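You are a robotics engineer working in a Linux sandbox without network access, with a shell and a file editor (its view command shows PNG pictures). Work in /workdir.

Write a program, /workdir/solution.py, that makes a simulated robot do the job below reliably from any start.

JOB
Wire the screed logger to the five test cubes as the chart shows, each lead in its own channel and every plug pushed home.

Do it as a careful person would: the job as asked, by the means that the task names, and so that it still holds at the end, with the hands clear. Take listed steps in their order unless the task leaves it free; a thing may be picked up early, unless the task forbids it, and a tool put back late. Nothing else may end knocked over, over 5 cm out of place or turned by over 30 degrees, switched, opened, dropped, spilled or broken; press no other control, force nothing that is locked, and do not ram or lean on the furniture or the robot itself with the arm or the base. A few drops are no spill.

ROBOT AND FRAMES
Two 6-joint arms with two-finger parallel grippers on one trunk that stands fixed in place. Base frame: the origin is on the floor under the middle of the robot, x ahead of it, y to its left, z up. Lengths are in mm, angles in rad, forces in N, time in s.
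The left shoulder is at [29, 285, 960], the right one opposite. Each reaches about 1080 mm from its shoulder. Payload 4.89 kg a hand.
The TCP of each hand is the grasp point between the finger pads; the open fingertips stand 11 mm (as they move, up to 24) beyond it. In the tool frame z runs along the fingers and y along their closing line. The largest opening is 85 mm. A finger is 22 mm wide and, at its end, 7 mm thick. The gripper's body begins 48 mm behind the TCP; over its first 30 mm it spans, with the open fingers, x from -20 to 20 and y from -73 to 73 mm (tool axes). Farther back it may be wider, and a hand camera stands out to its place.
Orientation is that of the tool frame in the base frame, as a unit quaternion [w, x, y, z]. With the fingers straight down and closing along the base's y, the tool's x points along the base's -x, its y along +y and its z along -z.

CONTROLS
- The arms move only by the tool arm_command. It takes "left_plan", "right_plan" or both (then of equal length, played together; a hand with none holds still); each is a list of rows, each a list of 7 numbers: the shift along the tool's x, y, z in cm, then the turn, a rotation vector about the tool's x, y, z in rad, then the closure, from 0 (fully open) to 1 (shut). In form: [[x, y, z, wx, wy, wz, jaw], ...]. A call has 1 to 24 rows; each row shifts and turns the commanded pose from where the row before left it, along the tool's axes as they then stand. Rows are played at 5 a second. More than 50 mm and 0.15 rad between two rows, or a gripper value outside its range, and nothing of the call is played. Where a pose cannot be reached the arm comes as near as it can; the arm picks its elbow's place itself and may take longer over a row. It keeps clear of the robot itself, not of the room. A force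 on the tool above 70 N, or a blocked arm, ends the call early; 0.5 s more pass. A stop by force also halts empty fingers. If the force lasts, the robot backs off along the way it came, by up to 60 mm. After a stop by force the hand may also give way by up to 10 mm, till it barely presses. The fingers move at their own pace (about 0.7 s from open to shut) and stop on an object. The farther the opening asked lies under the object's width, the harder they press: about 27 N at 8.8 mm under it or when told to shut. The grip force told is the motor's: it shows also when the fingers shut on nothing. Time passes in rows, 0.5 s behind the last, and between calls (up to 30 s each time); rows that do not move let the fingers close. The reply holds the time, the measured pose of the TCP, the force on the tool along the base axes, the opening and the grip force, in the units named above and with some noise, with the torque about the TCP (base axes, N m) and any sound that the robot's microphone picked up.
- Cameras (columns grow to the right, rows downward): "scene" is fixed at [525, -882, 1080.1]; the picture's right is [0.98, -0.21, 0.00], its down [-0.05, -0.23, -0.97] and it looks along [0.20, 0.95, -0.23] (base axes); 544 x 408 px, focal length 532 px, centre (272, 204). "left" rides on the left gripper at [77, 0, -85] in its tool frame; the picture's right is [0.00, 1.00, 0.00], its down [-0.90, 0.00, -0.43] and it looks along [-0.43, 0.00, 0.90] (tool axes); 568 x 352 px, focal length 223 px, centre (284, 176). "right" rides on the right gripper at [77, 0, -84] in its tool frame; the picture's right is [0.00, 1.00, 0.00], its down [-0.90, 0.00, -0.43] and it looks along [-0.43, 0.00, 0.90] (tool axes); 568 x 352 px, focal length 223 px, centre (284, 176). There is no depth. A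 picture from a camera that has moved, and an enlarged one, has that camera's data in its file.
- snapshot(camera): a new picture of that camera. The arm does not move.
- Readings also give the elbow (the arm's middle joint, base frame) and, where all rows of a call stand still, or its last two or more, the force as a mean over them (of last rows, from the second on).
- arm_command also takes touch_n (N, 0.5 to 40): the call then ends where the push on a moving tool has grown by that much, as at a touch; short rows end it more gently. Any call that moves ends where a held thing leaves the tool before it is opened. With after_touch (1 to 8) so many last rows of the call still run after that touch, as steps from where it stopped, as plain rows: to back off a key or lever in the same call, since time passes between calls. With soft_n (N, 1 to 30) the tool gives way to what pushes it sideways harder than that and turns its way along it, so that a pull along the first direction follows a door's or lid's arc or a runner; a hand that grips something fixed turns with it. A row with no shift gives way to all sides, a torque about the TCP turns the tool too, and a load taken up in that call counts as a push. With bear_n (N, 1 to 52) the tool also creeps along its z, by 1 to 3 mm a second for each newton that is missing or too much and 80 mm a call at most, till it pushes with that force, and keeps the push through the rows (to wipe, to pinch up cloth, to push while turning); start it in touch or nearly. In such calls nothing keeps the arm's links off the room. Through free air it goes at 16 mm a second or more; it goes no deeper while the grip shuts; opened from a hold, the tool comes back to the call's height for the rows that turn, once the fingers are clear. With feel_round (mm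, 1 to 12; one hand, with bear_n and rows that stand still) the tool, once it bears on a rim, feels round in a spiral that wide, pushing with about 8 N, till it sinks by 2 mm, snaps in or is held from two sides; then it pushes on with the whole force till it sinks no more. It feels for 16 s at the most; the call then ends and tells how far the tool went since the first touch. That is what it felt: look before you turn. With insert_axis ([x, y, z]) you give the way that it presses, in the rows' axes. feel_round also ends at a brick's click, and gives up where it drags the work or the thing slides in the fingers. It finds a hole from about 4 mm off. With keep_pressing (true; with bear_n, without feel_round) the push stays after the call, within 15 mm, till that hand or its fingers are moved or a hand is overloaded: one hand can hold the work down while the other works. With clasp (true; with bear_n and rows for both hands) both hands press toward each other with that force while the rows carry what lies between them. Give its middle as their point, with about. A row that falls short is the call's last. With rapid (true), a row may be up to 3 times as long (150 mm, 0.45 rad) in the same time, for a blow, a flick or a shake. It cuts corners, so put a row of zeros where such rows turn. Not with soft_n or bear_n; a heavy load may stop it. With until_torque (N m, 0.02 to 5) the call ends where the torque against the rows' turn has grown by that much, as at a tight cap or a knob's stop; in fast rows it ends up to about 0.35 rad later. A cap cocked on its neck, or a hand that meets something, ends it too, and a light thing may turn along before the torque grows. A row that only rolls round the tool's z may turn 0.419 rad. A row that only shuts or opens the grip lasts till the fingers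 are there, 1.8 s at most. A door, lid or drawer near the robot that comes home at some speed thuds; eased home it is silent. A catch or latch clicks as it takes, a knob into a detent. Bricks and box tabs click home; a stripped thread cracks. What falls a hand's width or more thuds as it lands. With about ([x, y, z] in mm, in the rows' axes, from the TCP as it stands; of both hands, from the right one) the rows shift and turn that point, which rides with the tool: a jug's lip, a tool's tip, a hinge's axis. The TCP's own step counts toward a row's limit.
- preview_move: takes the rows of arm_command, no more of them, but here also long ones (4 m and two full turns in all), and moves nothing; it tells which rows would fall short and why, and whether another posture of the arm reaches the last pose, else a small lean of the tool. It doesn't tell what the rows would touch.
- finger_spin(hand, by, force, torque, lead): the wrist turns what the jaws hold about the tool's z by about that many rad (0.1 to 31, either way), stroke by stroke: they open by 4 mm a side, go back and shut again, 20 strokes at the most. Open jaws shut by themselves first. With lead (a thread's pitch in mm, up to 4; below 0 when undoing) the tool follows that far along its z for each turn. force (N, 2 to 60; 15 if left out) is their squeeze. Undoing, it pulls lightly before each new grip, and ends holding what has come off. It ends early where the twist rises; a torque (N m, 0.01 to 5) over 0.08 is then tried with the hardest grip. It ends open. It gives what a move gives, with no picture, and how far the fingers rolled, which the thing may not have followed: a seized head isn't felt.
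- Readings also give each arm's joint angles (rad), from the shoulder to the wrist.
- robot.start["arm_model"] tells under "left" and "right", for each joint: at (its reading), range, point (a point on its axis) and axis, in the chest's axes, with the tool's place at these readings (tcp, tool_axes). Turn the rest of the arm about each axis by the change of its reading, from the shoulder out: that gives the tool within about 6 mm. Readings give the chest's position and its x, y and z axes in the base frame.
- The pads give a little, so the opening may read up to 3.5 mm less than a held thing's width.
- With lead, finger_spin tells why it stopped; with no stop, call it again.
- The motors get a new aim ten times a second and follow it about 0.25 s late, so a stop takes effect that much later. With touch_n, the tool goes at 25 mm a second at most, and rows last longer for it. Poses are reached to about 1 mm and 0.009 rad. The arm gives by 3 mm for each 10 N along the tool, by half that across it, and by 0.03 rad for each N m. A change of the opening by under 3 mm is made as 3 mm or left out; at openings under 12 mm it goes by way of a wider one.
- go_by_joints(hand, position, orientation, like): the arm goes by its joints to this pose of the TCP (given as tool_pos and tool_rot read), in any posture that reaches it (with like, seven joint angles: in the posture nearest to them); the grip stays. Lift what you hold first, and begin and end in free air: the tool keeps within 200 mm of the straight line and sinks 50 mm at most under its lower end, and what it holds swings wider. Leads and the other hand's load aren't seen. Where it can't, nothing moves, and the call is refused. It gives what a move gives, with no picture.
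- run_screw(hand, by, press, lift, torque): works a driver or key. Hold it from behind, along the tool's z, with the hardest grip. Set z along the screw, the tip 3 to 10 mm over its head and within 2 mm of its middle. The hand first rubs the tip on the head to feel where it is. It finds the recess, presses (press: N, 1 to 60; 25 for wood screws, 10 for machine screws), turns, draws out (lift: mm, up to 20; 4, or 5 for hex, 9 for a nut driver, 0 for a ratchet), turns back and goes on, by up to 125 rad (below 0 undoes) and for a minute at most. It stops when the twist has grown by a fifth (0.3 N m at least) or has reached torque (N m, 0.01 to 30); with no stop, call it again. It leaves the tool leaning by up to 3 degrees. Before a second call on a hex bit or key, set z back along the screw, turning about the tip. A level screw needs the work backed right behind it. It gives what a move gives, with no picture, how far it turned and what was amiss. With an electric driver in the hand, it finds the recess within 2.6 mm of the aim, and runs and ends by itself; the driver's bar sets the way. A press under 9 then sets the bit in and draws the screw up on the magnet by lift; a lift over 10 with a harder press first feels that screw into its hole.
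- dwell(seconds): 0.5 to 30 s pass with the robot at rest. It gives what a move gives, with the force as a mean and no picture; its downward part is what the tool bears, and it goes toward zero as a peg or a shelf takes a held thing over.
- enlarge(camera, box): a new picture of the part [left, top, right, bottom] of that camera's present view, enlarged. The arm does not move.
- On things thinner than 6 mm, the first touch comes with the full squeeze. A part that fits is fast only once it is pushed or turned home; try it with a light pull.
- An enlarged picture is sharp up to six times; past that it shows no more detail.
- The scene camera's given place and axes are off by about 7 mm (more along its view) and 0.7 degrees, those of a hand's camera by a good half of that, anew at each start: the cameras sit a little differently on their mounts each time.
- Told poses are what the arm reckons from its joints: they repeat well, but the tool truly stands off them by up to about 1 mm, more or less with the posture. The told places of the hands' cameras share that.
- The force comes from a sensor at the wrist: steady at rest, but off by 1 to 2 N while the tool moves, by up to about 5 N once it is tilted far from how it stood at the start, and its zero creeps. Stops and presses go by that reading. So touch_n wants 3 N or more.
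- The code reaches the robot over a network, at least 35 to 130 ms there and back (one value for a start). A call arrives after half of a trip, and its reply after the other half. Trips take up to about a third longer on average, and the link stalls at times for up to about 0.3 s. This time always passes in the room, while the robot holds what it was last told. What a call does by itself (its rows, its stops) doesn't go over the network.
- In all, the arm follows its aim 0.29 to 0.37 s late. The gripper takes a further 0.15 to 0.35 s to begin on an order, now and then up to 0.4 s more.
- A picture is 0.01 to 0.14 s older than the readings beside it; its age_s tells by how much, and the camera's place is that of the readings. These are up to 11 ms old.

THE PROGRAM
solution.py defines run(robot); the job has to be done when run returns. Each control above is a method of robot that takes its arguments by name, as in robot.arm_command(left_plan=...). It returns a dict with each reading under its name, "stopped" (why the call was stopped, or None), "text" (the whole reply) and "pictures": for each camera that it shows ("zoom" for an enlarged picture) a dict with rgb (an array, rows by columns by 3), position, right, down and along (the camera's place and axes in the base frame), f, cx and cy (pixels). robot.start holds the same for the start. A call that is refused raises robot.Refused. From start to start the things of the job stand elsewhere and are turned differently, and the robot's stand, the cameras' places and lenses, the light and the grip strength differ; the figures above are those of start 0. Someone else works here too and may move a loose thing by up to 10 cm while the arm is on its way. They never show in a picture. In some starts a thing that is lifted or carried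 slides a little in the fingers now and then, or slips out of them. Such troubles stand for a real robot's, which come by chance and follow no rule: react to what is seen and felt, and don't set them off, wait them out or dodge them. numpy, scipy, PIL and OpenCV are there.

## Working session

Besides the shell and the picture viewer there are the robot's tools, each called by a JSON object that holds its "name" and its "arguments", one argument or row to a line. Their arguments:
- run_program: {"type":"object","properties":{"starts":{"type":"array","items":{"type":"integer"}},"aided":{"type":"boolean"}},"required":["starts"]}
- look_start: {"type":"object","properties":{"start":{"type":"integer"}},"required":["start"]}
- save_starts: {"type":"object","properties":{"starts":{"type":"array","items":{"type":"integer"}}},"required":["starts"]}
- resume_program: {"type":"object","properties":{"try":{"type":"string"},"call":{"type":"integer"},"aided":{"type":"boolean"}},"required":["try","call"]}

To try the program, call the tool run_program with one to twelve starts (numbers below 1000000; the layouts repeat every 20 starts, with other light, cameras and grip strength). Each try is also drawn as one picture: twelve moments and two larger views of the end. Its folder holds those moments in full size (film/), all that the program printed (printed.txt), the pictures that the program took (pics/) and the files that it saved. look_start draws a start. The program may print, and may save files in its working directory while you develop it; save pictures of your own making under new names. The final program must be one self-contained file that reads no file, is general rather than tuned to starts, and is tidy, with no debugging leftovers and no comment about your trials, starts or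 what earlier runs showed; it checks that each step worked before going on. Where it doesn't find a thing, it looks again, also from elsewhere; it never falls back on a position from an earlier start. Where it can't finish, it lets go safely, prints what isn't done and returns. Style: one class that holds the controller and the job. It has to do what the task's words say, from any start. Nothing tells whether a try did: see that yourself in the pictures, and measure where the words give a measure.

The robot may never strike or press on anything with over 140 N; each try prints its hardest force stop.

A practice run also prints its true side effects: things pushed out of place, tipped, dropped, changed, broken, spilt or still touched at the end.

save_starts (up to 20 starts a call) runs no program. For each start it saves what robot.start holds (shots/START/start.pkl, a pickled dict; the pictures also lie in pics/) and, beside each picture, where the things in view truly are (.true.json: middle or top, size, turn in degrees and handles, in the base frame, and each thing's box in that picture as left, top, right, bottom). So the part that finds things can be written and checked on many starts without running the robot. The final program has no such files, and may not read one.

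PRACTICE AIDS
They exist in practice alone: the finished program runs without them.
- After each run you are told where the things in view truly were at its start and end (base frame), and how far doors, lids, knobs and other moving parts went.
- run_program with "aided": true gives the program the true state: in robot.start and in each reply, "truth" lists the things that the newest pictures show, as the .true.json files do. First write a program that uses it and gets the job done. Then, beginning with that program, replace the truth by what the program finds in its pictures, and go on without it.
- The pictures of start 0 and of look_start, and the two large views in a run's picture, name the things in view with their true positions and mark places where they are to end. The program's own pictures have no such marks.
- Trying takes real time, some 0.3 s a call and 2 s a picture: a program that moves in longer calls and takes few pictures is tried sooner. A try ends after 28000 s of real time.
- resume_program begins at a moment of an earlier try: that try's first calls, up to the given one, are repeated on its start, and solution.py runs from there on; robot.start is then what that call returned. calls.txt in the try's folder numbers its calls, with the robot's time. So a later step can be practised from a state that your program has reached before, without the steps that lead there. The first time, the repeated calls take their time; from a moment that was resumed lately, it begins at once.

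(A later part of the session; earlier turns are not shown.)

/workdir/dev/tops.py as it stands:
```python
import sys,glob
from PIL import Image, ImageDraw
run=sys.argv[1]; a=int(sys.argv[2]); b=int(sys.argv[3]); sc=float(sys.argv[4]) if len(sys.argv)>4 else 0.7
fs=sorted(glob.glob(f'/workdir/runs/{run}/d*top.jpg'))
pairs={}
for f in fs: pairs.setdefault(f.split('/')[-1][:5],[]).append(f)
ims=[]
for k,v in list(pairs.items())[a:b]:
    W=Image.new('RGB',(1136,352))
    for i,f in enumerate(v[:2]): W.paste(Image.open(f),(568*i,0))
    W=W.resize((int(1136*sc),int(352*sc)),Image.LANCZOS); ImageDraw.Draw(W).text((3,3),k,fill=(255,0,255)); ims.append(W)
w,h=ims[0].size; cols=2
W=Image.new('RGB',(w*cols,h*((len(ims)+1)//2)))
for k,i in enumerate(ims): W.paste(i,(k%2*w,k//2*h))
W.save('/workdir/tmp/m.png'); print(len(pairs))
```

```bash
cd /workdir && sed -n 170,390p src/e_job.py
```

```text
            sights = []
            for view, (index, point) in itertools.product(views, enumerate(points)):
                found, score = match_socket(view, point, 0.0, "collar" if index < 5 else "disc", search)
                if score > 0.8:
                    sights.append((view, index, project(view, found)))
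            self.camera_errors, points, misfit = adjust_cameras(sights, points)
            for view in views:
                mount(view, self.camera_errors[view.hand])
        if misfit > 1.5 or len(sights) < 40:
            raise RuntimeError("the views of the sockets do not agree")
        self.face, self.bench = np.median(points[:, 0]), np.median(points[:, 2]) - SOCKET_HEIGHT
        sockets = [SimpleNamespace(place=point, yaw=0.0, colour=None, label=None, partner=None, plug=None, state="empty",
                                   gap=0.0, doubted=False, shifts=0, setbacks=0) for point in points]
        self.cubes, self.channels = sockets[:5], sockets[5:]

    def inspect_cube(self, cube):
        """Measure a cube's place and turn, and read its label."""
        hand = self.hand_near(cube.place)
        for offset, margin in (([-170, 0, 170], 48), ([-190, 30, 170], 70), ([-240, -30, 240], 150)):
            self.aim_camera(hand, cube.place + offset, hand_axes(0.0, 0.38))
            view = self.look(hand, cube.place, margin)
            point, score = match_socket(view, cube.place, cube.yaw, "collar", margin - 25)
            if score < 0.7:
                continue
            place = at_height(view, project(view, point), cube.place[2])
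            yaw = face_yaw(view, place)
            label = read_label(view, place, yaw)
            if label and (cube.label is None or label[0] @ cube.label[0] > 0.6):
                cube.place, cube.yaw, cube.label, cube.doubted = place, yaw, label, False
                return
        raise RuntimeError("a cube was not found")

    def square_cube(self, cube):
        """Slide a cube back against the batten, so that it stays put under the push of a plug."""
        hand, axes = self.hand_near(cube.place), hand_axes(0.0, 0.45)
        for _ in range(3):
            if abs(cube.yaw) < 0.035 and cube.place[0] > self.face - 2:
                return
            corner = axes @ [-FINGER_HALF_WIDTH, 0, FINGER_REACH]
            start = cube.place - corner - [16, 0, 2]
            self.openings[self.take_turn(hand)] = 40.0
            self.travel(hand, start + 40 * UP, axes)
            if self.move(hand, (start, axes), touch_n=5):
                raise RuntimeError("something is in the way before a cube")
            self.shift(hand, [self.face + 20 - cube.place[0], 0, 0], 2, touch_n=16)
            self.shift(hand, [-12, 0, 0], 10)
            self.inspect_cube(cube)

    def learn_chart(self):
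        """Read the chart and give each socket the colour of its lead."""
        logger = self.channels[2].place
        hand = self.hand_near(logger)
        for offset in ([-130, 0, 420], [-170, 90, 360], [-170, -90, 360], [-260, 0, 480]):
            self.aim_camera(hand, logger + offset, hand_axes(0.0, 0.8))
            view = self.look(hand)
            bars = chart_bars(view)
            if bars is None:
                continue
            ends = np.array(list(bars.values()))
            pixels = np.concatenate([ends[:, 0], ends[:, 0] + 2.15 * (ends[:, 1] - ends[:, 0])])
            chart = read_chart(self.look(hand, view.place + 400 * ray(view, pixels), 50))
            order = chart and match_words([name for _, name in chart], [cube.label for cube in self.cubes])
            if order:
                for channel, (colour, _), index in zip(self.channels, chart, order):
                    cube = self.cubes[index]
                    channel.colour, channel.partner, cube.colour, cube.partner = colour, cube, colour, channel
                self.sockets = self.cubes + self.channels
                return
        raise RuntimeError("the chart could not be read")

    # ------------------------------------------------------------ taking stock

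    def look_over_bench(self, attempt):
        """Views from above of the strip of bench before the sockets; each attempt has its own."""
        sides = [socket.place[1] for socket in self.sockets]
        low, high = min(sides) - 140, max(sides) + 140
        self.views = []
        for hand, side in SIDE.items():
            middle = (low + high) / 2 + side * (high - low) / 4
            wider = 60 * min(attempt, 2)
            strip = lattice([self.face - 245 - wider, self.face], middle + np.array([-215 - wider, 215 + wider]),
                            [self.bench])
            camera = np.array([self.face - 125, middle + (0, 45, -45)[attempt % 3], self.bench + 335 + wider])
            self.aim_camera(hand, camera, hand_axes(0.0, -0.12))
            self.views.append(self.look(hand, strip))
            self.park(hand)

    def view_over(self, place):
        return min(self.views, key=lambda view: abs(view.place[1] - place[1]))

    @staticmethod
    def seat(socket, gap=0.0):
        """The pose of a plug in a socket, with a gap between its barrel and the face."""
        return level(socket.place - (BARREL_END + gap) * frame(socket.yaw)[:, 0], socket.yaw)

    def check_socket(self, socket, view):
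        """Whether the socket's plug is "home" or stands "proud", or the socket is "empty"."""
        home = self.seat(socket)
        fits = [fit_plug([view], socket.colour, self.seat(socket, gap), home, [20, 2, 0.2, 0.05, 0.02, 0.01],
                         (2.5, 2.0, 1.5)) for gap in (0, 4, 8, 12)]
        pose, met = max(fits, key=lambda fit: fit[1])
        if met < 0.45 or plug_likeness(view, self.bench, socket.colour, pose[None])[0] < 0.25:
            return "empty"
        socket.gap = (home - pose)[:3] @ frame(socket.yaw)[:, 0]
        return "home" if socket.gap < 2.5 else "proud"

    def check_sockets(self):
        """Look closely at each socket that the views do not show as it is thought to be."""
        for socket in self.sockets:
            if self.check_socket(socket, self.view_over(socket.place)) != socket.state:
                hand, before = self.hand_near(socket.place), socket.state
                self.aim_camera(hand, socket.place + [-110, 0, 190], hand_axes(0.0, 0.2))
                socket.state = self.check_socket(socket, self.look(hand, socket.place - [22, 0, 0], 38))
                socket.doubted |= socket.state != before

    def find_loose_plugs(self):
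        """Give each empty socket the plug on the bench that is meant for it, so that no lead crosses itself."""
        for channel in self.channels:
            ends = sorted((channel, channel.partner), key=lambda socket: socket.place[1])
            free = [socket for socket in ends if socket.state == "empty"]
            taken = [self.seat(socket)[:3] for socket in ends if socket.state != "empty"]
            found = []
            for view in self.views if free else ():
                images = [at_height(view, project(view, place), self.bench + PLUG_RADIUS) for place in taken]
                found += find_plugs(view, self.bench, channel.colour, lambda place: place[0] < self.face - 8
                                    and all(np.linalg.norm(place - image) > 24 for image in images))
            for plug in found:
                plug.score -= 0.04 * self.snags_at(plug)
            plugs = sorted(distinct_plugs(found)[:len(free)], key=lambda plug: plug.pose[1])
            if len(plugs) < len(free):
                free.sort(key=lambda socket: sum(abs(socket.place[1] - plug.pose[1]) for plug in plugs))
            channel.plug = channel.partner.plug = None
            for socket, plug in zip(free, plugs):
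                socket.plug = plug

    def snags_at(self, plug):
        """How often a plug could not be picked up, or was tugged at, where it now lies."""
        return sum(np.linalg.norm(place - plug.pose[:3]) < 15 for place in self.snags)

    # ------------------------------------------------------------ choosing the next move

    def lead_end(self, socket):
        """Where the plug for a socket is now."""
        return socket.plug.pose if socket.plug else self.seat(socket)

    def other_loose(self, socket):
        """The sockets of the other leads whose plugs lie on the bench."""
        return [other for other in self.sockets if other.plug and other.colour != socket.colour]

    def spread(self, socket, pose):
        """How far apart a lead's ends are with the socket's plug at a pose; below 0 they cross."""
        return (pose[1] - self.lead_end(socket.partner)[1]) * np.sign(socket.place[1] - socket.partner.place[1])

    def cord_with(self, socket, pose):
        return cord_shape(pose, self.lead_end(socket.partner))

    def move_cost(self, socket):
        """How awkward it is to fill a socket next: for its own plug and for those that its cord will pass."""
        plug, seat = socket.plug, self.seat(socket)
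        sides = plug.pose[1], seat[1], self.lead_end(socket.partner)[1]
        cost = 8 * finger_clutter(self.view_over(plug.pose), self.bench, plug.pose, plug.colour) + 2 * (1 - plug.score)
        for other in self.other_loose(socket):
            cost += 2 * cover(self.cord_with(socket, seat), other.plug.pose)
            cost += (min(sides) < other.plug.pose[1] < max(sides)) * (1.5 if other.partner.plug else 0.4)
        if socket.partner.plug:
            cost += 0.3 + 12 * (self.spread(socket, seat) < LEAST_SPREAD)
        return cost + socket.setbacks + abs(seat[1] - plug.pose[1]) / 500

    def spot_cost(self, socket, pose):
        """How bad a pose is for a socket's plug to wait in, given the cords there are and will be."""
        cost = 15 * clutter(self.view_over(pose), self.bench, pose, "not " + socket.colour, 0)
        for channel in self.channels:
            ends = channel, channel.partner
            if channel.colour != socket.colour:
                cost += 0.7 * cover(cord_shape(*map(self.seat, ends)), pose)
                cost += 3 * any(not end.plug for end in ends) * cover(cord_shape(*map(self.lead_end, ends)), pose)
        for other in self.other_loose(socket):
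            cost += 1.5 * cover(self.cord_with(socket, pose), other.plug.pose)
            cost += 3 * cover(pose[None, :2], other.plug.pose)
        spread = self.spread(socket, pose)
        cost += max(LEAST_SPREAD - spread, 0) / 4 + max(spread - 200, 0) / 20 + 2 * max(abs(pose[3]) - 0.7, 0)
        return cost + np.linalg.norm(pose[:2] - socket.plug.pose[:2]) / 150

    def next_move(self):
        """A socket whose plug is to be moved, and the spot to which it must give way, if it must."""
        socket = min((socket for socket in self.sockets if socket.plug), key=self.move_cost)
        cord = self.cord_with(socket, self.seat(socket))
        sides = [other.place[1] for other in self.sockets]
        spots = [level(place) for place in lattice(self.face - np.array([70, 85, 100]),
                                                   span(min(sides) - 90, max(sides) + 130, 6), [self.bench + PLUG_RADIUS])]
        for other in self.other_loose(socket):
            if other.shifts < 2 and cover(cord, other.plug.pose) > 0.3:
                near = [spot for spot in spots if abs(spot[1] - other.plug.pose[1]) < 120]
                costs = [self.spot_cost(other, spot) + 5 * cover(cord, spot) for spot in near]
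                if min(costs, default=np.inf) < 3.5:
                    return other, near[np.argmin(costs)]
        return socket, None

    def choose_hand(self, start, goal, tilts=GRIP_TILTS):
        """Park both hands, and choose one, with its tilt, that reaches grips at both poses."""
        for hand in SIDE:
            self.park(hand)
        hands = sorted(SIDE, key=lambda hand: -SIDE[hand] * (start[1] + 2 * goal[1]))
        for tilt, hand in itertools.product(tilts, hands):
            if self.reaches(hand, *(grip_pose(pose, tilt, back) for pose in (start, goal) for back in (45, 0))):
                return hand, tilt
        raise RuntimeError("no hand reaches far enough")

    # ------------------------------------------------------------ handling a plug

    def measure_plug(self, hand, plug, tilt):
        """Close-ups from straight above the grip and from behind, which leave the hand over the plug."""
        axes = grip_pose(plug.pose, tilt)[1]
        self.aim_camera(hand, plug.pose[:3] - 200 * axes[:, 2], axes)
        above = self.look(hand, plug.pose[:3], 42)
        found = find_plugs(above, self.bench, plug.colour, lambda place: np.linalg.norm(place - plug.pose[:3]) < 25)
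        if not found:
            raise RuntimeError(f"the {plug.colour} plug is not where it was seen")
        pose, _ = fit_plug([above], plug.colour, found[0].pose, found[0].pose, [20, 20, 2, 0.5, 0.05, 0.03])
        if finger_clutter(above, self.bench, pose, plug.colour) > 0.07 + 0.07 * self.snags_at(plug):
            raise RuntimeError(f"a cord lies at the {plug.colour} plug")
```

```bash
cd /workdir && cat src/c_plug.py src/d_cord.py
```

```text
# ---------------------------------------------------------------- plugs

def level(place, yaw=0.0):
    """The pose of a level plug. A pose is x, y, z, yaw, pitch and a girth, which allows for the
    barrel's facets."""
    return np.r_[place[:3], yaw, 0.0, 1.0]


def plug_points(pose, points):
    """Base-frame places of a plug's own points."""
    return pose[:3] + np.multiply(points, [1, pose[5], pose[5]]) @ frame(*pose[3:5]).T


def shades(view, bench):
    """Maps of a view, from 0 to 1: for each lead's colour, for all but that one, and "dark"."""
    if view.shades is None:
        rgb = blur(balanced(view), 0.7)
        low, high = rgb.min(axis=-1), rgb.max(axis=-1)
        glare = np.clip((high - 190) / 30, 0, 1)
        maps = {colour: np.clip((1.25 + 2.5 * glare) * (tint(rgb, colour) - 0.1), 0, 1) for colour in COLOURS[:4]}
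        size = int(np.clip(24 * view.f / max(view.place[2] - bench, 80), 9, 301)) | 1
        shrink = max(1, size // 15)
        ground = cv2.medianBlur(np.clip(low[::shrink, ::shrink], 0, 255).astype(np.uint8), 2 * size // shrink | 1)
        ground = cv2.resize(ground.astype(np.float32), low.shape[::-1]) + 5
        maps["white"] = np.clip((low / ground - 1.04) / 0.14, 0, 1) * np.clip((low / (high + 1) - 0.65) / 0.1, 0, 1)
        maps["dark"] = np.clip((0.7 - high / ground) / 0.25, 0, 1)
        for colour in COLOURS:
            maps["not " + colour] = np.max([maps[other] for other in COLOURS if other != colour], axis=0)
        view.shades = maps
    return view.shades


def plug_likeness(view, bench, colour, poses):
    """How much a view looks like a plug at each of many poses, up to about 1. Allows for the
    parts that other leads may hide."""
    maps, axes = shades(view, bench), np.swapaxes(frame(poses[:, 3]), 1, 2)

    def sample(shade, along, across):
        return pick(maps[shade], project(view, poses[:, None, :3] + lattice(along, across, [0.0]) @ axes))

    def bare(shade, along, across):
        """For each point, how far it has neither the shade nor another lead over it."""
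        return np.clip(1 - sample(shade, along, across) - 0.7 * sample("not " + colour, along, across), 0, 1)

    along, across = span(-11, 12, 4.6), [-4.2, 0, 4.2]
    barrel = np.minimum(1 - 1.5 * bare(colour, along, across).mean(axis=1), 1.6 * sample(colour, along, across).mean(axis=1))
    boot = 1 - bare("dark", [-22, -19.5, -17], [-1.5, 1.5]).mean(axis=1)
    flanks = sample(colour, [-12, -4, 4, 12], [-10, 10]).mean(axis=1) + sample(colour, [19, 24], [-4, 4]).mean(axis=1) / 2
    cord = sample(colour, [-29, -32], [0]).mean(axis=1)
    return np.maximum(barrel, 0) * (0.6 + 0.3 * boot + 0.1 * cord) - 0.4 * flanks


def find_plugs(view, bench, colour, wanted):
    """Plugs of a colour that lie on the bench where wanted(place) holds, the likeliest first."""
    maps, height = shades(view, bench), bench + PLUG_RADIUS
    scale = view.f / (view.place[2] - height)
    found = []
    for pixel in local_maxima(blur(maps[colour], 3.5 * scale), int(12 * scale) | 1, 0.38)[:30]:
        place = at_height(view, pixel, height)
        if not wanted(place):
            continue
        yaw = 0.0
        for shifts, turns in ((span(-10, 10, 2.5), span(-180, 168, 12)), (span(-2, 2, 1), span(-12, 12, 3))):
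            tries = lattice(shifts, shifts, [0.0], np.radians(turns)) + [*place, yaw]
            scores = plug_likeness(view, bench, colour, tries) - 0.1 * np.maximum(-np.cos(tries[:, 3]), 0)
            place, yaw = tries[scores.argmax(), :3], wrap(tries[scores.argmax(), 3])
        if scores.max() > 0.35:
            found.append(SimpleNamespace(colour=colour, pose=level(place, yaw), score=float(scores.max())))
    return distinct_plugs(found)


def distinct_plugs(plugs):
    """The plugs, the likeliest first, without those that share a barrel or a boot with a likelier one."""
    kept = []
    for plug in sorted(plugs, key=lambda plug: -plug.score):
        parts = [plug_points(other.pose, [[0, 0, 0], [-20, 0, 0]]) for other in [plug] + kept]
        if all(np.all(np.linalg.norm(parts[0] - other, axis=1) > [12, 9]) for other in parts[1:]):
            kept.append(plug)
    return kept


def grip_pose(pose, tilt, back=0.0):
    """The tool's pose for gripping a plug, or one that is drawn back from it along the fingers."""
    axes = hand_axes(pose[3], tilt + pose[4])
    depth = (PLUG_RADIUS - 0.7 - FINGER_HALF_WIDTH * np.sin(tilt)) / np.cos(tilt)
    return pose[:3] - GRIP_SETBACK * frame(*pose[3:5])[:, 0] + (depth - FINGER_REACH - back) * axes[:, 2], axes


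def plug_outline(view, pose):
    """Points on the visible outlines of the barrel and the boot, in the plug's own axes, with
    their outward normals in the picture and a flag for those of the boot."""
    axes, angles = frame(*pose[3:5]), np.linspace(0, 2 * np.pi, 36, endpoint=False)
    parts = []
    for profile in (BARREL, BOOT):
        corners = np.concatenate([np.c_[np.full(36, along), radius * np.cos(angles), radius * np.sin(angles)]
                                  for along, radius in profile])
        pixels = project(view, pose[:3] + corners @ axes.T)
        hull = cv2.convexHull(pixels.astype(np.float32), returnPoints=False).ravel()
        edges = pixels[np.roll(hull, -1)] - pixels[hull]
        normals = unit(edges[:, ::-1] * [1, -1])
        normals *= np.sign(np.sum(normals * (pixels[hull] - pixels.mean(axis=0))))
        run = np.r_[0, np.cumsum(np.linalg.norm(edges, axis=1))]
        marks = np.arange(0, run[-1], 0.7 / pixel_size(view, pose[:3]))
        edge = np.searchsorted(run, marks, side="right") - 1
        share = ((marks - run[edge]) / (run[edge + 1] - run[edge]))[:, None]
        points = corners[hull][edge] * (1 - share) + corners[np.roll(hull, -1)][edge] * share
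        parts.append((points, normals[edge], pixels[hull], normals))
    from_behind = (view.place - pose[:3]) @ axes[:, 0] < BARREL[0][0]
    near, far = (1, 0) if from_behind else (0, 1)
    pixels = project(view, pose[:3] + parts[far][0] @ axes.T)
    outside = np.einsum("nmk,mk->nm", pixels[:, None] - parts[near][2], parts[near][3]).max(axis=1)
    shown = [np.ones(len(part[0]), bool) for part in parts]
    shown[far] = outside * pixel_size(view, pose[:3]) > 0.7
    shown[1] &= parts[1][0][:, 0] > BOOT[0][0] + 0.5
    points, normals = (np.concatenate([part[k][keep] for part, keep in zip(parts, shown)]) for k in (0, 1))
    return points, normals, np.arange(len(points)) >= shown[0].sum()


def plug_edges(view, colour, pose, reach, gripped):
    """Where the picture has the edges of a plug's outline, up to reach mm from the pose's.
    The sides of a gripped barrel are left out, as the pads mirror them."""
    points, normals, of_boot = plug_outline(view, pose)
    size = pixel_size(view, pose[:3])
    pixels = project(view, plug_points(pose, points))
    keep = in_picture(view, pixels, 3)
    if gripped:
        keep &= (points[:, 0] < BARREL[1][0] + 0.2) | (points[:, 0] > BARREL[2][0] - 0.2)
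    points, normals, of_boot, pixels = points[keep], normals[keep], of_boot[keep], pixels[keep]
    if view.smooth is None:
        view.smooth = blur(balanced(view), 0.8)
    steps = np.arange(-np.ceil(reach / size) - 2, np.ceil(reach / size) + 3)
    lines = pixels[:, None] + steps[:, None] * normals[:, None]
    rgb = np.mean([pick(view.smooth, lines + aside * normals[:, None, ::-1] * [1, -1])
                   for aside in (-1.5, 0, 1.5)], axis=0)
    inner, outer = rgb[:, :-2], rgb[:, 2:]
    light = np.maximum(inner, outer).max(axis=(1, 2))[:, None] + 30
    if colour == "white":
        fall = np.abs(inner - outer).max(axis=-1) * np.where(inner.min(axis=-1) > outer.min(axis=-1), 1, 0.4)
    else:
        hue = {"red": (1, -0.5, -0.5), "yellow": (0.5, 0.5, -1), "blue": (-0.7, -0.3, 1), "green": (-0.4, 1, -0.6)}
        fall = np.maximum(inner @ hue[colour], -0.05 * light) - np.maximum(outer @ hue[colour], -0.05 * light)
    strength = np.where(of_boot[:, None], outer.max(axis=-1) - inner.max(axis=-1), fall) / light
    best = np.argmax(strength * np.exp(-0.5 * (steps[1:-1] * size / reach) ** 2), axis=1)
    offsets = np.array([np.clip(peak(row, k) - k, -1, 1) + steps[k + 1] for row, k in zip(strength, best)])
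    clear = strength[np.arange(len(best)), best] > 0.025
    return points, normals, pixels + offsets.reshape(-1, 1) * normals, clear


def fit_plug(views, colour, start, prior, spread, reaches=(2.5, 1.8, 1.2, 0.8, 0.5), gripped=False):
    """Fit a plug's pose to its edges in views. Gives the pose and the share of the outline met."""
    pose, nudges = np.array(start, float), np.diag([0.01, 0.01, 0.01, 1e-3, 1e-3, 1e-3])
    for reach in reaches:
        edges = [plug_edges(view, colour, pose, reach, gripped) for view in views]
        clear = np.concatenate([edge[3] for edge in edges])
        if clear.sum() < 20:
            return pose, 0.0

        def misses(trial):
            return np.concatenate([np.sum((project(view, plug_points(trial, points)) - pixels) * normals, axis=1)
                                   * pixel_size(view, pose[:3])
                                   for view, (points, normals, pixels, _) in zip(views, edges)])

        for _ in range(3):
            miss = misses(pose)
            slopes = np.stack([(misses(pose + nudge) - miss) / nudge.sum() for nudge in nudges], axis=1)
            weights = clear / (1 + (miss / (0.3 * reach)) ** 2) / 0.3 ** 2
            pose = pose - np.linalg.solve(slopes.T @ (slopes * weights[:, None]) + np.diag(1 / np.square(spread)),
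                                          slopes.T @ (weights * miss) + (pose - prior) / np.square(spread))
    return pose, float(np.mean(clear & (np.abs(misses(pose)) < 0.25)))


# ---------------------------------------------------------------- cords

def clutter(view, bench, pose, shade, nearest):
    """The share of the two patches beside a pose, where the fingers go, that has a shade."""
    across = np.linspace(nearest, 18, 6)
    points = plug_points(pose, lattice(span(-15, 9, 2), np.r_[across, -across], [-2.0]))
    return float(pick(shades(view, bench)[shade], project(view, points)).mean())


def finger_clutter(view, bench, pose, colour, radius=PLUG_RADIUS):
    """How much the cords are in the way of a grip on a plug, or on a cord, of a colour."""
    return clutter(view, bench, pose, "not " + colour, radius + 1) + clutter(view, bench, pose, colour, radius + 4)


def cord_shape(one, other):
    """About where a slack cord lies between two plugs that point ahead."""
    gap = other[1] - one[1]
    reach, splay = max(200 - 0.4 * abs(gap), 60), np.clip(1.6 * (215 - abs(gap)), 0, 150) * np.sign(gap)
    ends = np.array([one[:2], other[:2]])
    first, last = ends + [BOOT[0][0], 0]
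    t = np.linspace(0, 1, 60)[:, None]
    curve = ((1 - t) ** 3 * first + 3 * (1 - t) ** 2 * t * (first - [reach, splay])
             + 3 * (1 - t) * t ** 2 * (last - [reach, -splay]) + t ** 3 * last)
    return np.r_[curve, ends]


def cover(cord, pose):
    """How likely a cord of that shape is to lie in the way of a grip on a plug, from 0 to 1."""
    barrel = plug_points(pose, [[-10, 0, 0], [0, 0, 0], [10, 0, 0]])[:, None, :2]
    return float(np.clip((33 - np.linalg.norm(barrel - cord, axis=-1).min()) / 14, 0, 1))


def trace_cord(view, bench, plug):
    """Follow a plug's cord away from its boot; gives a pose for every 6 mm of it."""
    shade = blur(shades(view, bench)[plug.colour], 1.2 / pixel_size(view, plug.pose[:3]))
    place, yaw = plug_points(plug.pose, [BOOT[0][0], 0, -3]), plug.pose[3] + np.pi
    kinks, bends = lattice(span(-0.5, 0.5, 0.1), span(-0.06, 0.06, 0.01)).T
    poses = []
    for _ in range(24):
        yaws = yaw + kinks[:, None] + bends[:, None] * span(2, 22, 2)
        arcs = place + np.cumsum(2 * frame(yaws)[..., 0], axis=1)
        scores = pick(shade, project(view, arcs)).mean(axis=1) - 0.3 * kinks ** 2 - 1.5 * np.abs(bends)
        best = scores.argmax()
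        if scores[best] < 0.3:
            break
        place, yaw = arcs[best, 2], yaws[best, 2]
        poses.append(level(place, yaw))
    return poses


def trail(cord, plug, pull):
    """The pose that a plug comes to when the far end of its traced cord is pulled straight."""
    chain = np.r_[np.array(cord)[::-1, :2], plug_points(plug.pose, [[-25, 0, 0], [20, 0, 0]])[:, :2]]
    links = np.linalg.norm(np.diff(chain, axis=0), axis=1)
    for _ in range(10):
        chain[0] += pull[:2] / 10
        for k, link in enumerate(links):
            chain[k + 1] = chain[k] + link * unit(chain[k + 1] - chain[k])
    ahead = unit(chain[-1] - chain[-2])
    return level(np.r_[chain[-2] + 25 * ahead, plug.pose[2]], np.arctan2(ahead[1], ahead[0]))
```

```bash
cd /workdir && grep '^\[' runs/015_start3/log.txt | cut -c1-200 | head -120
```

```text
[48 t62] cal face 888.33 bench 739.67 y0 -41.02
[52 t69] cube [887.9 251.5 774.9] yaw -0.03 dx -0.43
[55 t74] cube [888.  173.4 774.8] yaw -0.16 dx -0.28
[58 t76] cube [888.2  95.6 774.8] yaw -0.06 dx -0.14
[62 t84] cube [ 888.2 -177.3  774.7] yaw -0.16 dx -0.13
[65 t88] cube [ 887.9 -255.3  774.7] yaw -0.04 dx -0.43
[69 t92] chart rygwbrybgw
[78 t110] state eeeeeeeeee r0.98/0.00/30 y0.91/0.02/6 g0.90/0.00/-30 w0.96/0.01/18 b0.94/0.00/-6 r0.96/0.00/24 y0.92/0.00/9 b0.95/0.00/-3 g0.96/0.00/-33 w0.91/0.02/21
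[78 t110] ACT wL
[79 t110] hand right 0.24 [ 759.3 -109.9  746.7] 21.00 -> [ 881.3 -117.3  774.5]
[84 t118] plug white [ 759.4 -112.5  748. ] [17.1  1.3] 1.03 met 0.87 clutter 0.01 true [ 760.1 -111.6  747.    17.    90. ]
[89 t128] grip miss(tool) [-0.1 -0.1  0.4] op 13.90 force 31.10
[92 t139] held [-2.  -0.4 19.1] d [ 1.8 -0.4 -1.7] ang [-0.  -1.4] 1.01 met 0.88 1 true-est [ 3.2  0.5 -2.   0.  89. ]
[95 t143] held [-1.6 -0.5 18.3] d [ 0.4 -0.1 -0.8] ang [-0.1 -0.4] 1.00 met 0.87 1 true-est [ 3.4  0.6 -2.8  0.  90. ]
[95 t143] hole by [0.  0.6 7.9] vs survey [-3.7  0.2  2.3] score 0.96
[102 t155] inserted white heard: snap
[111 t172] state eeeeeeeeeh r0.99/0.00/30 y0.90/0.03/3 g0.90/0.00/-30 w0.97/0.01/9 b0.93/0.00/-3 r0.97/0.00/24 y0.90/0.00/9 b0.95/0.00/-3 g0.96/0.00/-33
[111 t172] ACT gR
[112 t172] hand right 0.24 [768.1 -26.6 746.7] -33.00 -> [881.2 -79.  774.6]
[117 t180] plug green [770.  -27.4 747.9] [-32.5   1.3] 1.02 met 0.86 clutter 0.01 true [770.3 -26.9 747.  -32.   90. ]
[122 t190] grip miss(tool) [-0.8  0.6  0.6] op 13.90 force 31.20
[126 t203] held [-1.2 -0.8 19.2] d [ 1.7 -0.8 -1.4] ang [ 0.1 -1.3] 1.00 met 0.98 1 true-est [ 2.3  0.4 -1.8  0.  89. ]
[129 t207] held [-0.6 -0.6 18.3] d [ 0.6  0.1 -0.9] ang [ 0.  -0.2] 1.00 met 0.98 1 true-est [ 3.   0.6 -2.4  0.  90. ]
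[129 t207] hole by [-0.  -0.8  7.9] vs survey [-2.2 -0.4  2. ] score 0.97
[136 t219] inserted green heard: snap
[145 t236] state eeeeeeeehh r0.99/0.00/30 y0.92/0.03/6 g0.92/0.00/-6 w0.97/0.01/9 b0.93/0.00/-3 r0.98/0.00/33 y0.98/0.00/6 b0.94/0.00/-6
[145 t236] ACT bL
[146 t236] hand right 0.24 [ 779.6 -239.6  746.7] -6.00 -> [881.3 -41.  774.6]
[151 t244] plug blue [ 780.2 -239.   748.3] [-6.2  1.2] 1.02 met 0.72 clutter 0.00 true [ 781.  -238.8  747.    -6.    90. ]
[155 t253] grip miss(tool) [-0.6 -0.4  1.6] op 13.90 force 30.80
[159 t271] held [-1.3 -0.5 18.2] d [ 1.8 -0.5 -1.4] ang [-0.1 -1.4] 1.00 met 0.93 1 true-est [ 2.6  0.  -2.3  0.  89. ]
[162 t275] held [-1.  -0.4 17.8] d [ 0.3  0.1 -0.4] ang [-0.1 -0.1] 1.00 met 0.93 1 true-est [ 2.4  1.  -2.6  0.  90. ]
[162 t275] hole by [ 0.  -0.2  7.6] vs survey [-2.8 -0.2  2. ] score 0.96
[169 t287] inserted blue heard: snap
[178 t304] state eeeeeeehhh r0.99/0.00/33 y0.91/0.05/3 g0.92/0.00/-3 w0.96/0.00/-12 b0.94/0.00/-75 r0.96/0.00/33 y0.77/0.04/3
[178 t304] ACT wR
[179 t304] hand right 0.24 [ 801.4 -184.2  746.7] -12.00 -> [ 881.2 -177.2  774.7]
[184 t312] plug white [ 800.6 -184.9  748.1] [-14.    1.5] 1.03 met 0.98 clutter 0.00 true [ 801.1 -184.5  747.   -14.    90. ]
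[189 t322] grip miss(tool) [-0.2  0.   0.5] op 13.90 force 30.30
[192 t331] held [-1.9 -0.5 19. ] d [ 1.8 -0.5 -1.7] ang [-0.3 -1.5] 1.01 met 0.85 1 true-est [ 2.1  1.  -1.8  0.  89. ]
[195 t335] held [-1.3 -0.4 18.2] d [ 0.6  0.1 -0.7] ang [ 0.1 -0.4] 1.00 met 0.87 1 true-est [ 3.6  0.7 -2.9  0.  90. ]
[195 t335] hole by [-0.  -0.4  7.7] vs survey [-3.8  0.3  2.1] score 0.98
[203 t348] inserted white heard: snap
[212 t366] state eeeheeehhh r0.99/0.00/30 y0.88/0.05/3 g0.91/0.01/-3 b0.90/0.00/-72 r0.97/0.00/33 y0.79/0.03/3
[212 t366] ACT bR
[213 t366] hand right 0.24 [ 802.8 -265.9  746.7] -72.00 -> [ 880.9 -255.3  774.7]
[218 t374] plug blue [ 802.8 -265.2  747.3] [-71.3   1.6] 1.02 met 0.85 clutter 0.00 true [ 802.3 -264.1  747.   -71.    90. ]
[222 t384] grip miss(tool) [ 0.2 -0.7  0.4] op 13.90 force 29.50
[225 t392] held [-1.6 -0.3 18.7] d [ 2.6 -0.3 -2.1] ang [-0.2 -1.1] 1.01 met 0.93 1 true-est [ 2.   0.1 -2.2  0.  89. ]
[228 t396] held [-0.9 -0.3 17.9] d [ 0.7 -0.1 -0.8] ang [-0.3 -0.4] 1.00 met 0.93 1 true-est [ 3.   0.3 -1.8  0.  90. ]
[228 t396] hole by [0.  0.4 8.3] vs survey [-2.9  0.2  1.6] score 0.98
[235 t408] inserted blue heard: snap
[244 t425] state eeehheehhh r0.99/0.00/33 y0.95/0.05/6 g0.92/0.01/-3 r0.97/0.00/33 y0.73/0.06/3
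[244 t425] ACT >rR
[245 t425] hand left 0.24 [802.  101.1 746.7] 33.00 -> [818.3  68.7 746.7]
[250 t432] plug red [802.3 101.7 747.3] [32.   1.4] 1.01 met 0.91 clutter 0.00 true [802.3 101.9 747.   32.   90. ]
[255 t443] grip miss(tool) [-1.2  0.1 -0. ] op 13.70 force 30.80
[269 t474] state eeehheehhh r0.99/0.00/36 y0.94/0.04/3 g0.97/0.17/24 r0.91/0.07/9 y0.79/0.07/3
[269 t474] ACT rL
[270 t474] hand left 0.24 [770.8 164.7 746.7] 36.00 -> [880.9 251.5 774.9]
[275 t481] plug red [770.6 165.7 747.7] [36.8  1.2] 1.01 met 0.96 clutter 0.00 true [770.4 165.8 747.   37.   90. ]
[280 t491] grip miss(tool) [-1.  -0.1  0.4] op 13.90 force 30.80
[284 t505] held [-1.7  0.5 19.4] d [ 1.3  0.5 -1.3] ang [ 0.8 -1.5] 1.00 met 0.96 1 true-est [ 1.5 -0.5 -1.6  1.  89. ]
[287 t509] held [-1.1  0.1 19. ] d [ 0.5 -0.4 -0.4] ang [-0.2 -0.6] 1.00 met 0.90 1 true-est [ 2.2 -0.1 -1.9  0.  90. ]
[287 t509] hole by [0.  0.6 8. ] vs survey [-2.1  0.1  1.2] score 0.98
[294 t522] inserted red heard: snap
[303 t538] state heehheehhh y0.93/0.01/3 g0.90/0.16/-15 r0.83/0.09/-18 y0.98/0.00/6
[303 t538] ACT >gL
[304 t538] hand left 0.24 [838.5  39.1 746.7] -15.00 -> [818.3 110.7 746.7]
[307 t545] plug green [837.1  39.9 749.1] [-15.8  -0. ] 1.00 met 1.00 clutter 0.36 true [837.1  39.6 747.  -16.   90. ]
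[307 t545] SETBACK Setback: a cord lies at the green plug.
[316 t563] state heehheehhh y0.90/0.02/6 g0.84/0.17/-15 r0.83/0.10/-18 y0.94/0.00/9
[316 t563] ACT draggL
[321 t573] hand left 0.08 [726.9  75.9 746.7] 51.46 -> [737.7  -8.4 746.7]
[327 t586] grip miss(tool) [-0.  -0.4 -0.9] op 2.90 force 30.60
[340 t612] state heehheehhh y0.92/0.05/3 g0.77/0.36/3 r0.72/0.43/3 y0.79/0.05/3
[340 t612] ACT yR
[341 t612] hand left 0.24 [743.1 272.4 746.7] 3.00 -> [881.4  -2.8 774.5]
[346 t619] plug yellow [743.7 275.3 747.8] [5.8 1.6] 1.01 met 0.69 clutter 0.00 true [744.  274.8 747.    6.   90. ]
[351 t629] grip miss(tool) [-1.1 -0.2  0.3] op 13.90 force 30.50
[355 t651] held [-1.5  0.5 19.6] d [ 1.3  0.5 -1.3] ang [ 0.7 -1.3] 1.01 met 0.98 1 true-est [ 1.3  0.  -1.3  0.  88. ]
[358 t656] held [-0.7  0.4 19. ] d [ 0.9 -0.1 -0.6] ang [ 0.1 -0.1] 1.00 met 0.96 1 true-est [ 2.6  0.2 -1.4  0.  90. ]
[358 t656] hole by [0.  0.7 6.1] vs survey [-2.   0.5  1.2] score 0.96
[365 t668] inserted yellow heard: snap
[374 t688] state heehhehhhh y0.97/0.03/87 g0.75/0.36/3 r0.73/0.42/3
[374 t688] ACT yL
[375 t688] hand left 0.24 [743.3 225.7 746.7] 87.00 -> [881.  173.4 774.8]
[380 t695] plug yellow [743.7 225.5 747.9] [87.2  1.4] 1.01 met 0.80 clutter 0.06 true [742.9 226.  747.   87.   90. ]
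[385 t706] grip miss(tool) [-0.9 -1.7  0.6] op 13.90 force 30.60
[388 t716] held [-1.2  0.3 19.5] d [ 1.7  0.3 -1. ] ang [ 0.2 -1.2] 1.00 met 0.99 1 true-est [ 1.7 -0.6 -1.2  0.  89. ]
[391 t720] held [-0.7  0.3 19. ] d [ 0.4  0.1 -0.5] ang [-0.3 -0. ] 1.00 met 0.88 1 true-est [ 1.9 -0.2 -1.7  0.  90. ]
[391 t720] hole by [0.  0.4 7. ] vs survey [-1.9  0.1  1.3] score 0.97
[398 t733] inserted yellow heard: snap
[407 t750] state hhehhehhhh g0.78/0.37/3 r0.73/0.43/3
[407 t750] ACT gL
[408 t750] hand left 0.24 [850.8  47.5 746.7] 3.00 -> [881.2  95.6 774.8]
[411 t756] plug green [849.1  48.1 749.8] [-0.7 -0.5] 1.00 met 0.85 clutter 0.29 true [850.  48. 747.  -1.  90.]
[411 t756] SETBACK Setback: a cord lies at the green plug.
[420 t773] state hhehhehhhh g0.71/0.36/3 r0.73/0.42/3
[420 t773] ACT draggL
[425 t782] hand right 0.08 [722.2   6.  746.7] 87.80 -> [743.4 -50.1 746.7]
[431 t795] grip miss(tool) [-0.1 -0.3 -0.9] op 3.10 force 31.20
[444 t821] state hhehhehhhh g0.75/0.39/3 r0.71/0.43/3
[444 t821] ACT gL
[445 t821] hand left 0.24 [852.4  49.3 746.7] 3.00 -> [881.2  95.6 774.8]
[448 t826] plug green [851.   49.3 749.4] [-1.8 -0. ] 1.01 met 0.96 clutter 0.33 true [851.   49.1 747.   -2.   90. ]
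[448 t826] SETBACK Setback: a cord lies at the green plug.
[457 t843] state hhehhehhhh g0.66/0.40/-3 r0.71/0.40/3
[457 t843] ACT draggL
[462 t852] hand right 0.08 [724.8   9.2 746.7] 88.67 -> [668.4 -11.2 746.7]
[468 t866] grip miss(tool) [ 0.5 -0.7 -0.8] op 3.60 force 30.70
[481 t892] SOCKET far white home -> proud 0.91 0.81 4.08
[484 t896] SOCKET near white home -> proud 0.96 0.76 3.87
[484 t896] state hhehhehhhp g0.85/0.54/84 r0.76/0.04/-69
[484 t896] ACT againwL
[486 t900] hand right 0.24 [ 869.4 -117.3  774.5] 0.00 -> [ 881.3 -117.3  774.5]
[491 t912] grip miss(tool) [-0.1  1.4  2.4] op 13.90 force 30.30
[497 t922] SETBACK Setback: the white plug did not snap in.
[510 t946] SOCKET far white home -> empty 0.23 0.86 0.58
[513 t950] SOCKET near white home -> home 0.52 0.89 0.74
```

```bash
cd /workdir && python dev/tops.py 015_start3 4 16 0.8; awk '/^\[457 /,/^\[513 /' runs/015_start3/log.txt | grep -v "socket " | cut -c1-200
```

```text
45
[457 t843] state hhehhehhhh g0.66/0.40/-3 r0.71/0.40/3
[457 t843] ACT draggL
   458 t847.7 left n=13 {} pos [829.8, 48.3, 945.6] F [-0.4, -0.2, -0.3] op 85.2  
   459 t848.8 left n=2 {} pos [829.7, 48.4, 945.5] F [-0.5, -0.3, -0.6] op 85.2  
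   look 460 left [4.0076, 0.9889, -1.0131, -0.0001, -0.002, -0.0036]
   461 t852.4 left n=13 {} pos [560.7, 420.3, 1021.1] F [0.6, -1.5, -0.1] op 85.2  
[462 t852] hand right 0.08 [724.8   9.2 746.7] 88.67 -> [668.4 -11.2 746.7]
   463 t856.3 right n=16 {} pos [726.7, -1.3, 815.9] F [-1.2, -0.3, -0.3] op 14.9  
   464 t858.5 right n=5 {'touch_n': 5} pos [724.5, 1.3, 784.4] F [-0.3, -0.2, 0.7] op 14.9  
   465 t859.6 right n=2 {} pos [725.1, 2.5, 781.3] F [-0.5, -0.2, 0.8] op 14.9  
   466 t863.0 right n=14 {'touch_n': 3.5} pos [725.3, 3.3, 765.1] F [-0.9, -0.3, 0.5] op 14.9 stopped in row 14 (right hand): the force on the tool change 
   467 t864.0 right n=2 {} pos [725.4, 3.1, 765.9] F [-0.6, -0.3, 0.1] op 14.9  
   468 t865.5 right n=2 {} pos [725.4, 3.1, 765.9] F [-0.8, 0.2, 0.1] op 3.6  
[468 t866] grip miss(tool) [ 0.5 -0.7 -0.8] op 3.60 force 30.70
   469 t866.8 right n=3 {'touch_n': 5} pos [725.0, 3.2, 773.0] F [-0.9, -0.2, 0.3] op 3.1  
   470 t870.5 right n=12 {'touch_n': 5} pos [670.5, -18.2, 774.2] F [2.2, -0.8, 0.5] op 3.6 stopped in row 12 (right hand): the force on the tool change 
   471 t872.1 right n=2 {} pos [669.6, -17.9, 774.2] F [-0.4, -0.1, 0.1] op 23.5  
   472 t873.8 right n=5 {} pos [669.5, -22.1, 818.6] F [-0.3, -0.5, -0.2] op 23.5  
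   473 t877.7 right n=16 {} pos [559.6, -420.0, 1019.7] F [-0.4, 0.3, 0.4] op 23.5  
   474 t880.4 left n=10 {} pos [829.9, 195.8, 981.5] F [-0.9, 0.3, -0.6] op 85.2  
   475 t881.4 left n=2 {} pos [829.9, 195.4, 981.9] F [-0.5, 0.1, -0.7] op 85.2  
   look 476 left [4.0076, 0.9889, -1.0131, -0.0001, -0.002, -0.0036]
   477 t884.2 left n=10 {} pos [559.6, 418.9, 1021.0] F [0.5, -1.1, -0.3] op 85.2  
   478 t886.9 right n=10 {} pos [829.6, -199.0, 981.2] F [-0.8, -1.1, 0.2] op 23.5  
   479 t889.0 right n=2 {} pos [829.5, -198.9, 981.9] F [-0.6, -0.4, 0.2] op 84.7  
   look 480 right [3.1776, 2.048, -1.0489, 0.0031, 0.0038, 0.003]
   481 t891.7 right n=10 {} pos [560.3, -420.5, 1021.0] F [-0.2, 0.2, 0.0] op 84.7  
[481 t892] SOCKET far white home -> proud 0.91 0.81 4.08
   482 t895.5 right n=13 {} pos [870.8, -116.9, 898.1] F [-0.2, -0.2, -0.1] op 84.7  
   483 t896.5 right n=2 {} pos [871.1, -117.1, 898.0] F [-0.4, -0.2, 0.0] op 84.7  
   look 484 right [3.1776, 2.048, -1.0489, 0.0031, 0.0038, 0.003]
[484 t896] SOCKET near white home -> proud 0.96 0.76 3.87
[484 t896] state hhehhehhhp g0.85/0.54/84 r0.76/0.04/-69
[484 t896] ACT againwL
   485 t900.5 right n=13 {} pos [560.4, -420.0, 1020.7] F [-0.4, -0.1, -0.4] op 85.2  
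[486 t900] hand right 0.24 [ 869.4 -117.3  774.5] 0.00 -> [ 881.3 -117.3  774.5]
   487 t903.9 right n=13 {} pos [849.0, -116.6, 843.0] F [-0.5, -0.2, 0.4] op 20.9  
   488 t906.0 right n=5 {'touch_n': 5} pos [856.6, -117.7, 811.5] F [-0.6, 0.2, 0.4] op 20.9  
   489 t907.1 right n=2 {} pos [856.9, -116.9, 809.8] F [-0.6, -0.1, 0.2] op 20.9  
   490 t910.8 right n=15 {'touch_n': 3.5} pos [861.5, -117.4, 791.5] F [-0.4, 0.4, 0.2] op 20.9  
   491 t912.4 right n=2 {} pos [861.3, -115.9, 791.8] F [-0.2, 3.8, 0.4] op 13.9  
[491 t912] grip miss(tool) [-0.1  1.4  2.4] op 13.90 force 30.30
   492 t914.1 right n=5 {'touch_n': 28} pos [865.0, -116.8, 791.8] F [-6.4, 1.1, 1.0] op 13.9  
   493 t915.6 right n=4 {'touch_n': 28} pos [866.1, -117.2, 792.0] F [-13.7, 0.1, 2.5] op 13.9  
   494 t916.9 right n=3 {'touch_n': 28} pos [866.2, -117.1, 792.1] F [-21.7, -1.7, 3.5] op 13.9  
   495 t918.1 right n=3 {'touch_n': 28} pos [866.4, -117.1, 792.1] F [-28.5, -3.3, 4.8] op 13.9  
   496 t919.4 right n=3 {} pos [866.3, -117.1, 791.9] F [-10.9, -0.5, 1.6] op 13.9  
   497 t922.5 right n=12 {'touch_n': 9} pos [850.2, -117.1, 791.5] F [5.1, 0.5, 0.6] op 13.9  
[497 t922] SETBACK Setback: the white plug did not snap in.
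   498 t924.0 right n=11 {'touch_n': 7} pos [839.7, -117.4, 791.4] F [-3.2, -0.4, 0.7] op 13.9 stopped in row 5 (right hand): the force on the tool changed 
   499 t925.1 right n=12 {'touch_n': 3.5} pos [839.7, -117.3, 791.4] F [-0.6, 0.4, -0.5] op 13.9 stopped in row 2 (right hand): the force on the tool changed 
   500 t926.5 right n=2 {} pos [840.6, -117.5, 791.3] F [-1.3, 0.6, -0.4] op 23.5  
   501 t928.0 right n=4 {} pos [829.4, -117.4, 835.0] F [-0.4, 0.5, -0.2] op 23.5  
   502 t931.5 right n=14 {} pos [561.3, -419.5, 1021.4] F [-0.6, 0.2, -0.4] op 23.5  
   503 t934.2 left n=10 {} pos [828.8, 194.3, 981.2] F [-0.8, 0.0, -0.2] op 85.2  
   504 t935.2 left n=2 {} pos [829.0, 194.0, 981.3] F [-0.6, -0.2, -0.6] op 85.2  
   look 505 left [4.0076, 0.9889, -1.0131, -0.0001, -0.002, -0.0036]
   506 t938.0 left n=10 {} pos [561.1, 420.9, 1021.1] F [0.4, -1.7, 0.1] op 85.2  
   507 t940.7 right n=10 {} pos [831.5, -199.9, 980.6] F [-1.0, 0.1, -0.3] op 23.5  
   508 t942.6 right n=2 {} pos [831.3, -200.0, 981.0] F [-0.9, -0.3, -0.2] op 84.7  
   look 509 right [3.1776, 2.048, -1.0489, 0.0031, 0.0038, 0.003]
   510 t945.5 right n=10 {} pos [561.1, -421.1, 1019.8] F [-0.2, 1.0, -0.1] op 84.7  
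[510 t946] SOCKET far white home -> empty 0.23 0.86 0.58
   511 t949.0 right n=12 {} pos [870.5, -177.3, 896.6] F [-0.3, -0.2, 0.1] op 84.7  
   512 t950.0 right n=2 {} pos [870.4, -177.4, 897.2] F [-0.3, 0.0, -0.3] op 84.7  
   look 513 right [3.1776, 2.048, -1.0489, 0.0031, 0.0038, 0.003]
[513 t950] SOCKET near white home -> home 0.52 0.89 0.74
```

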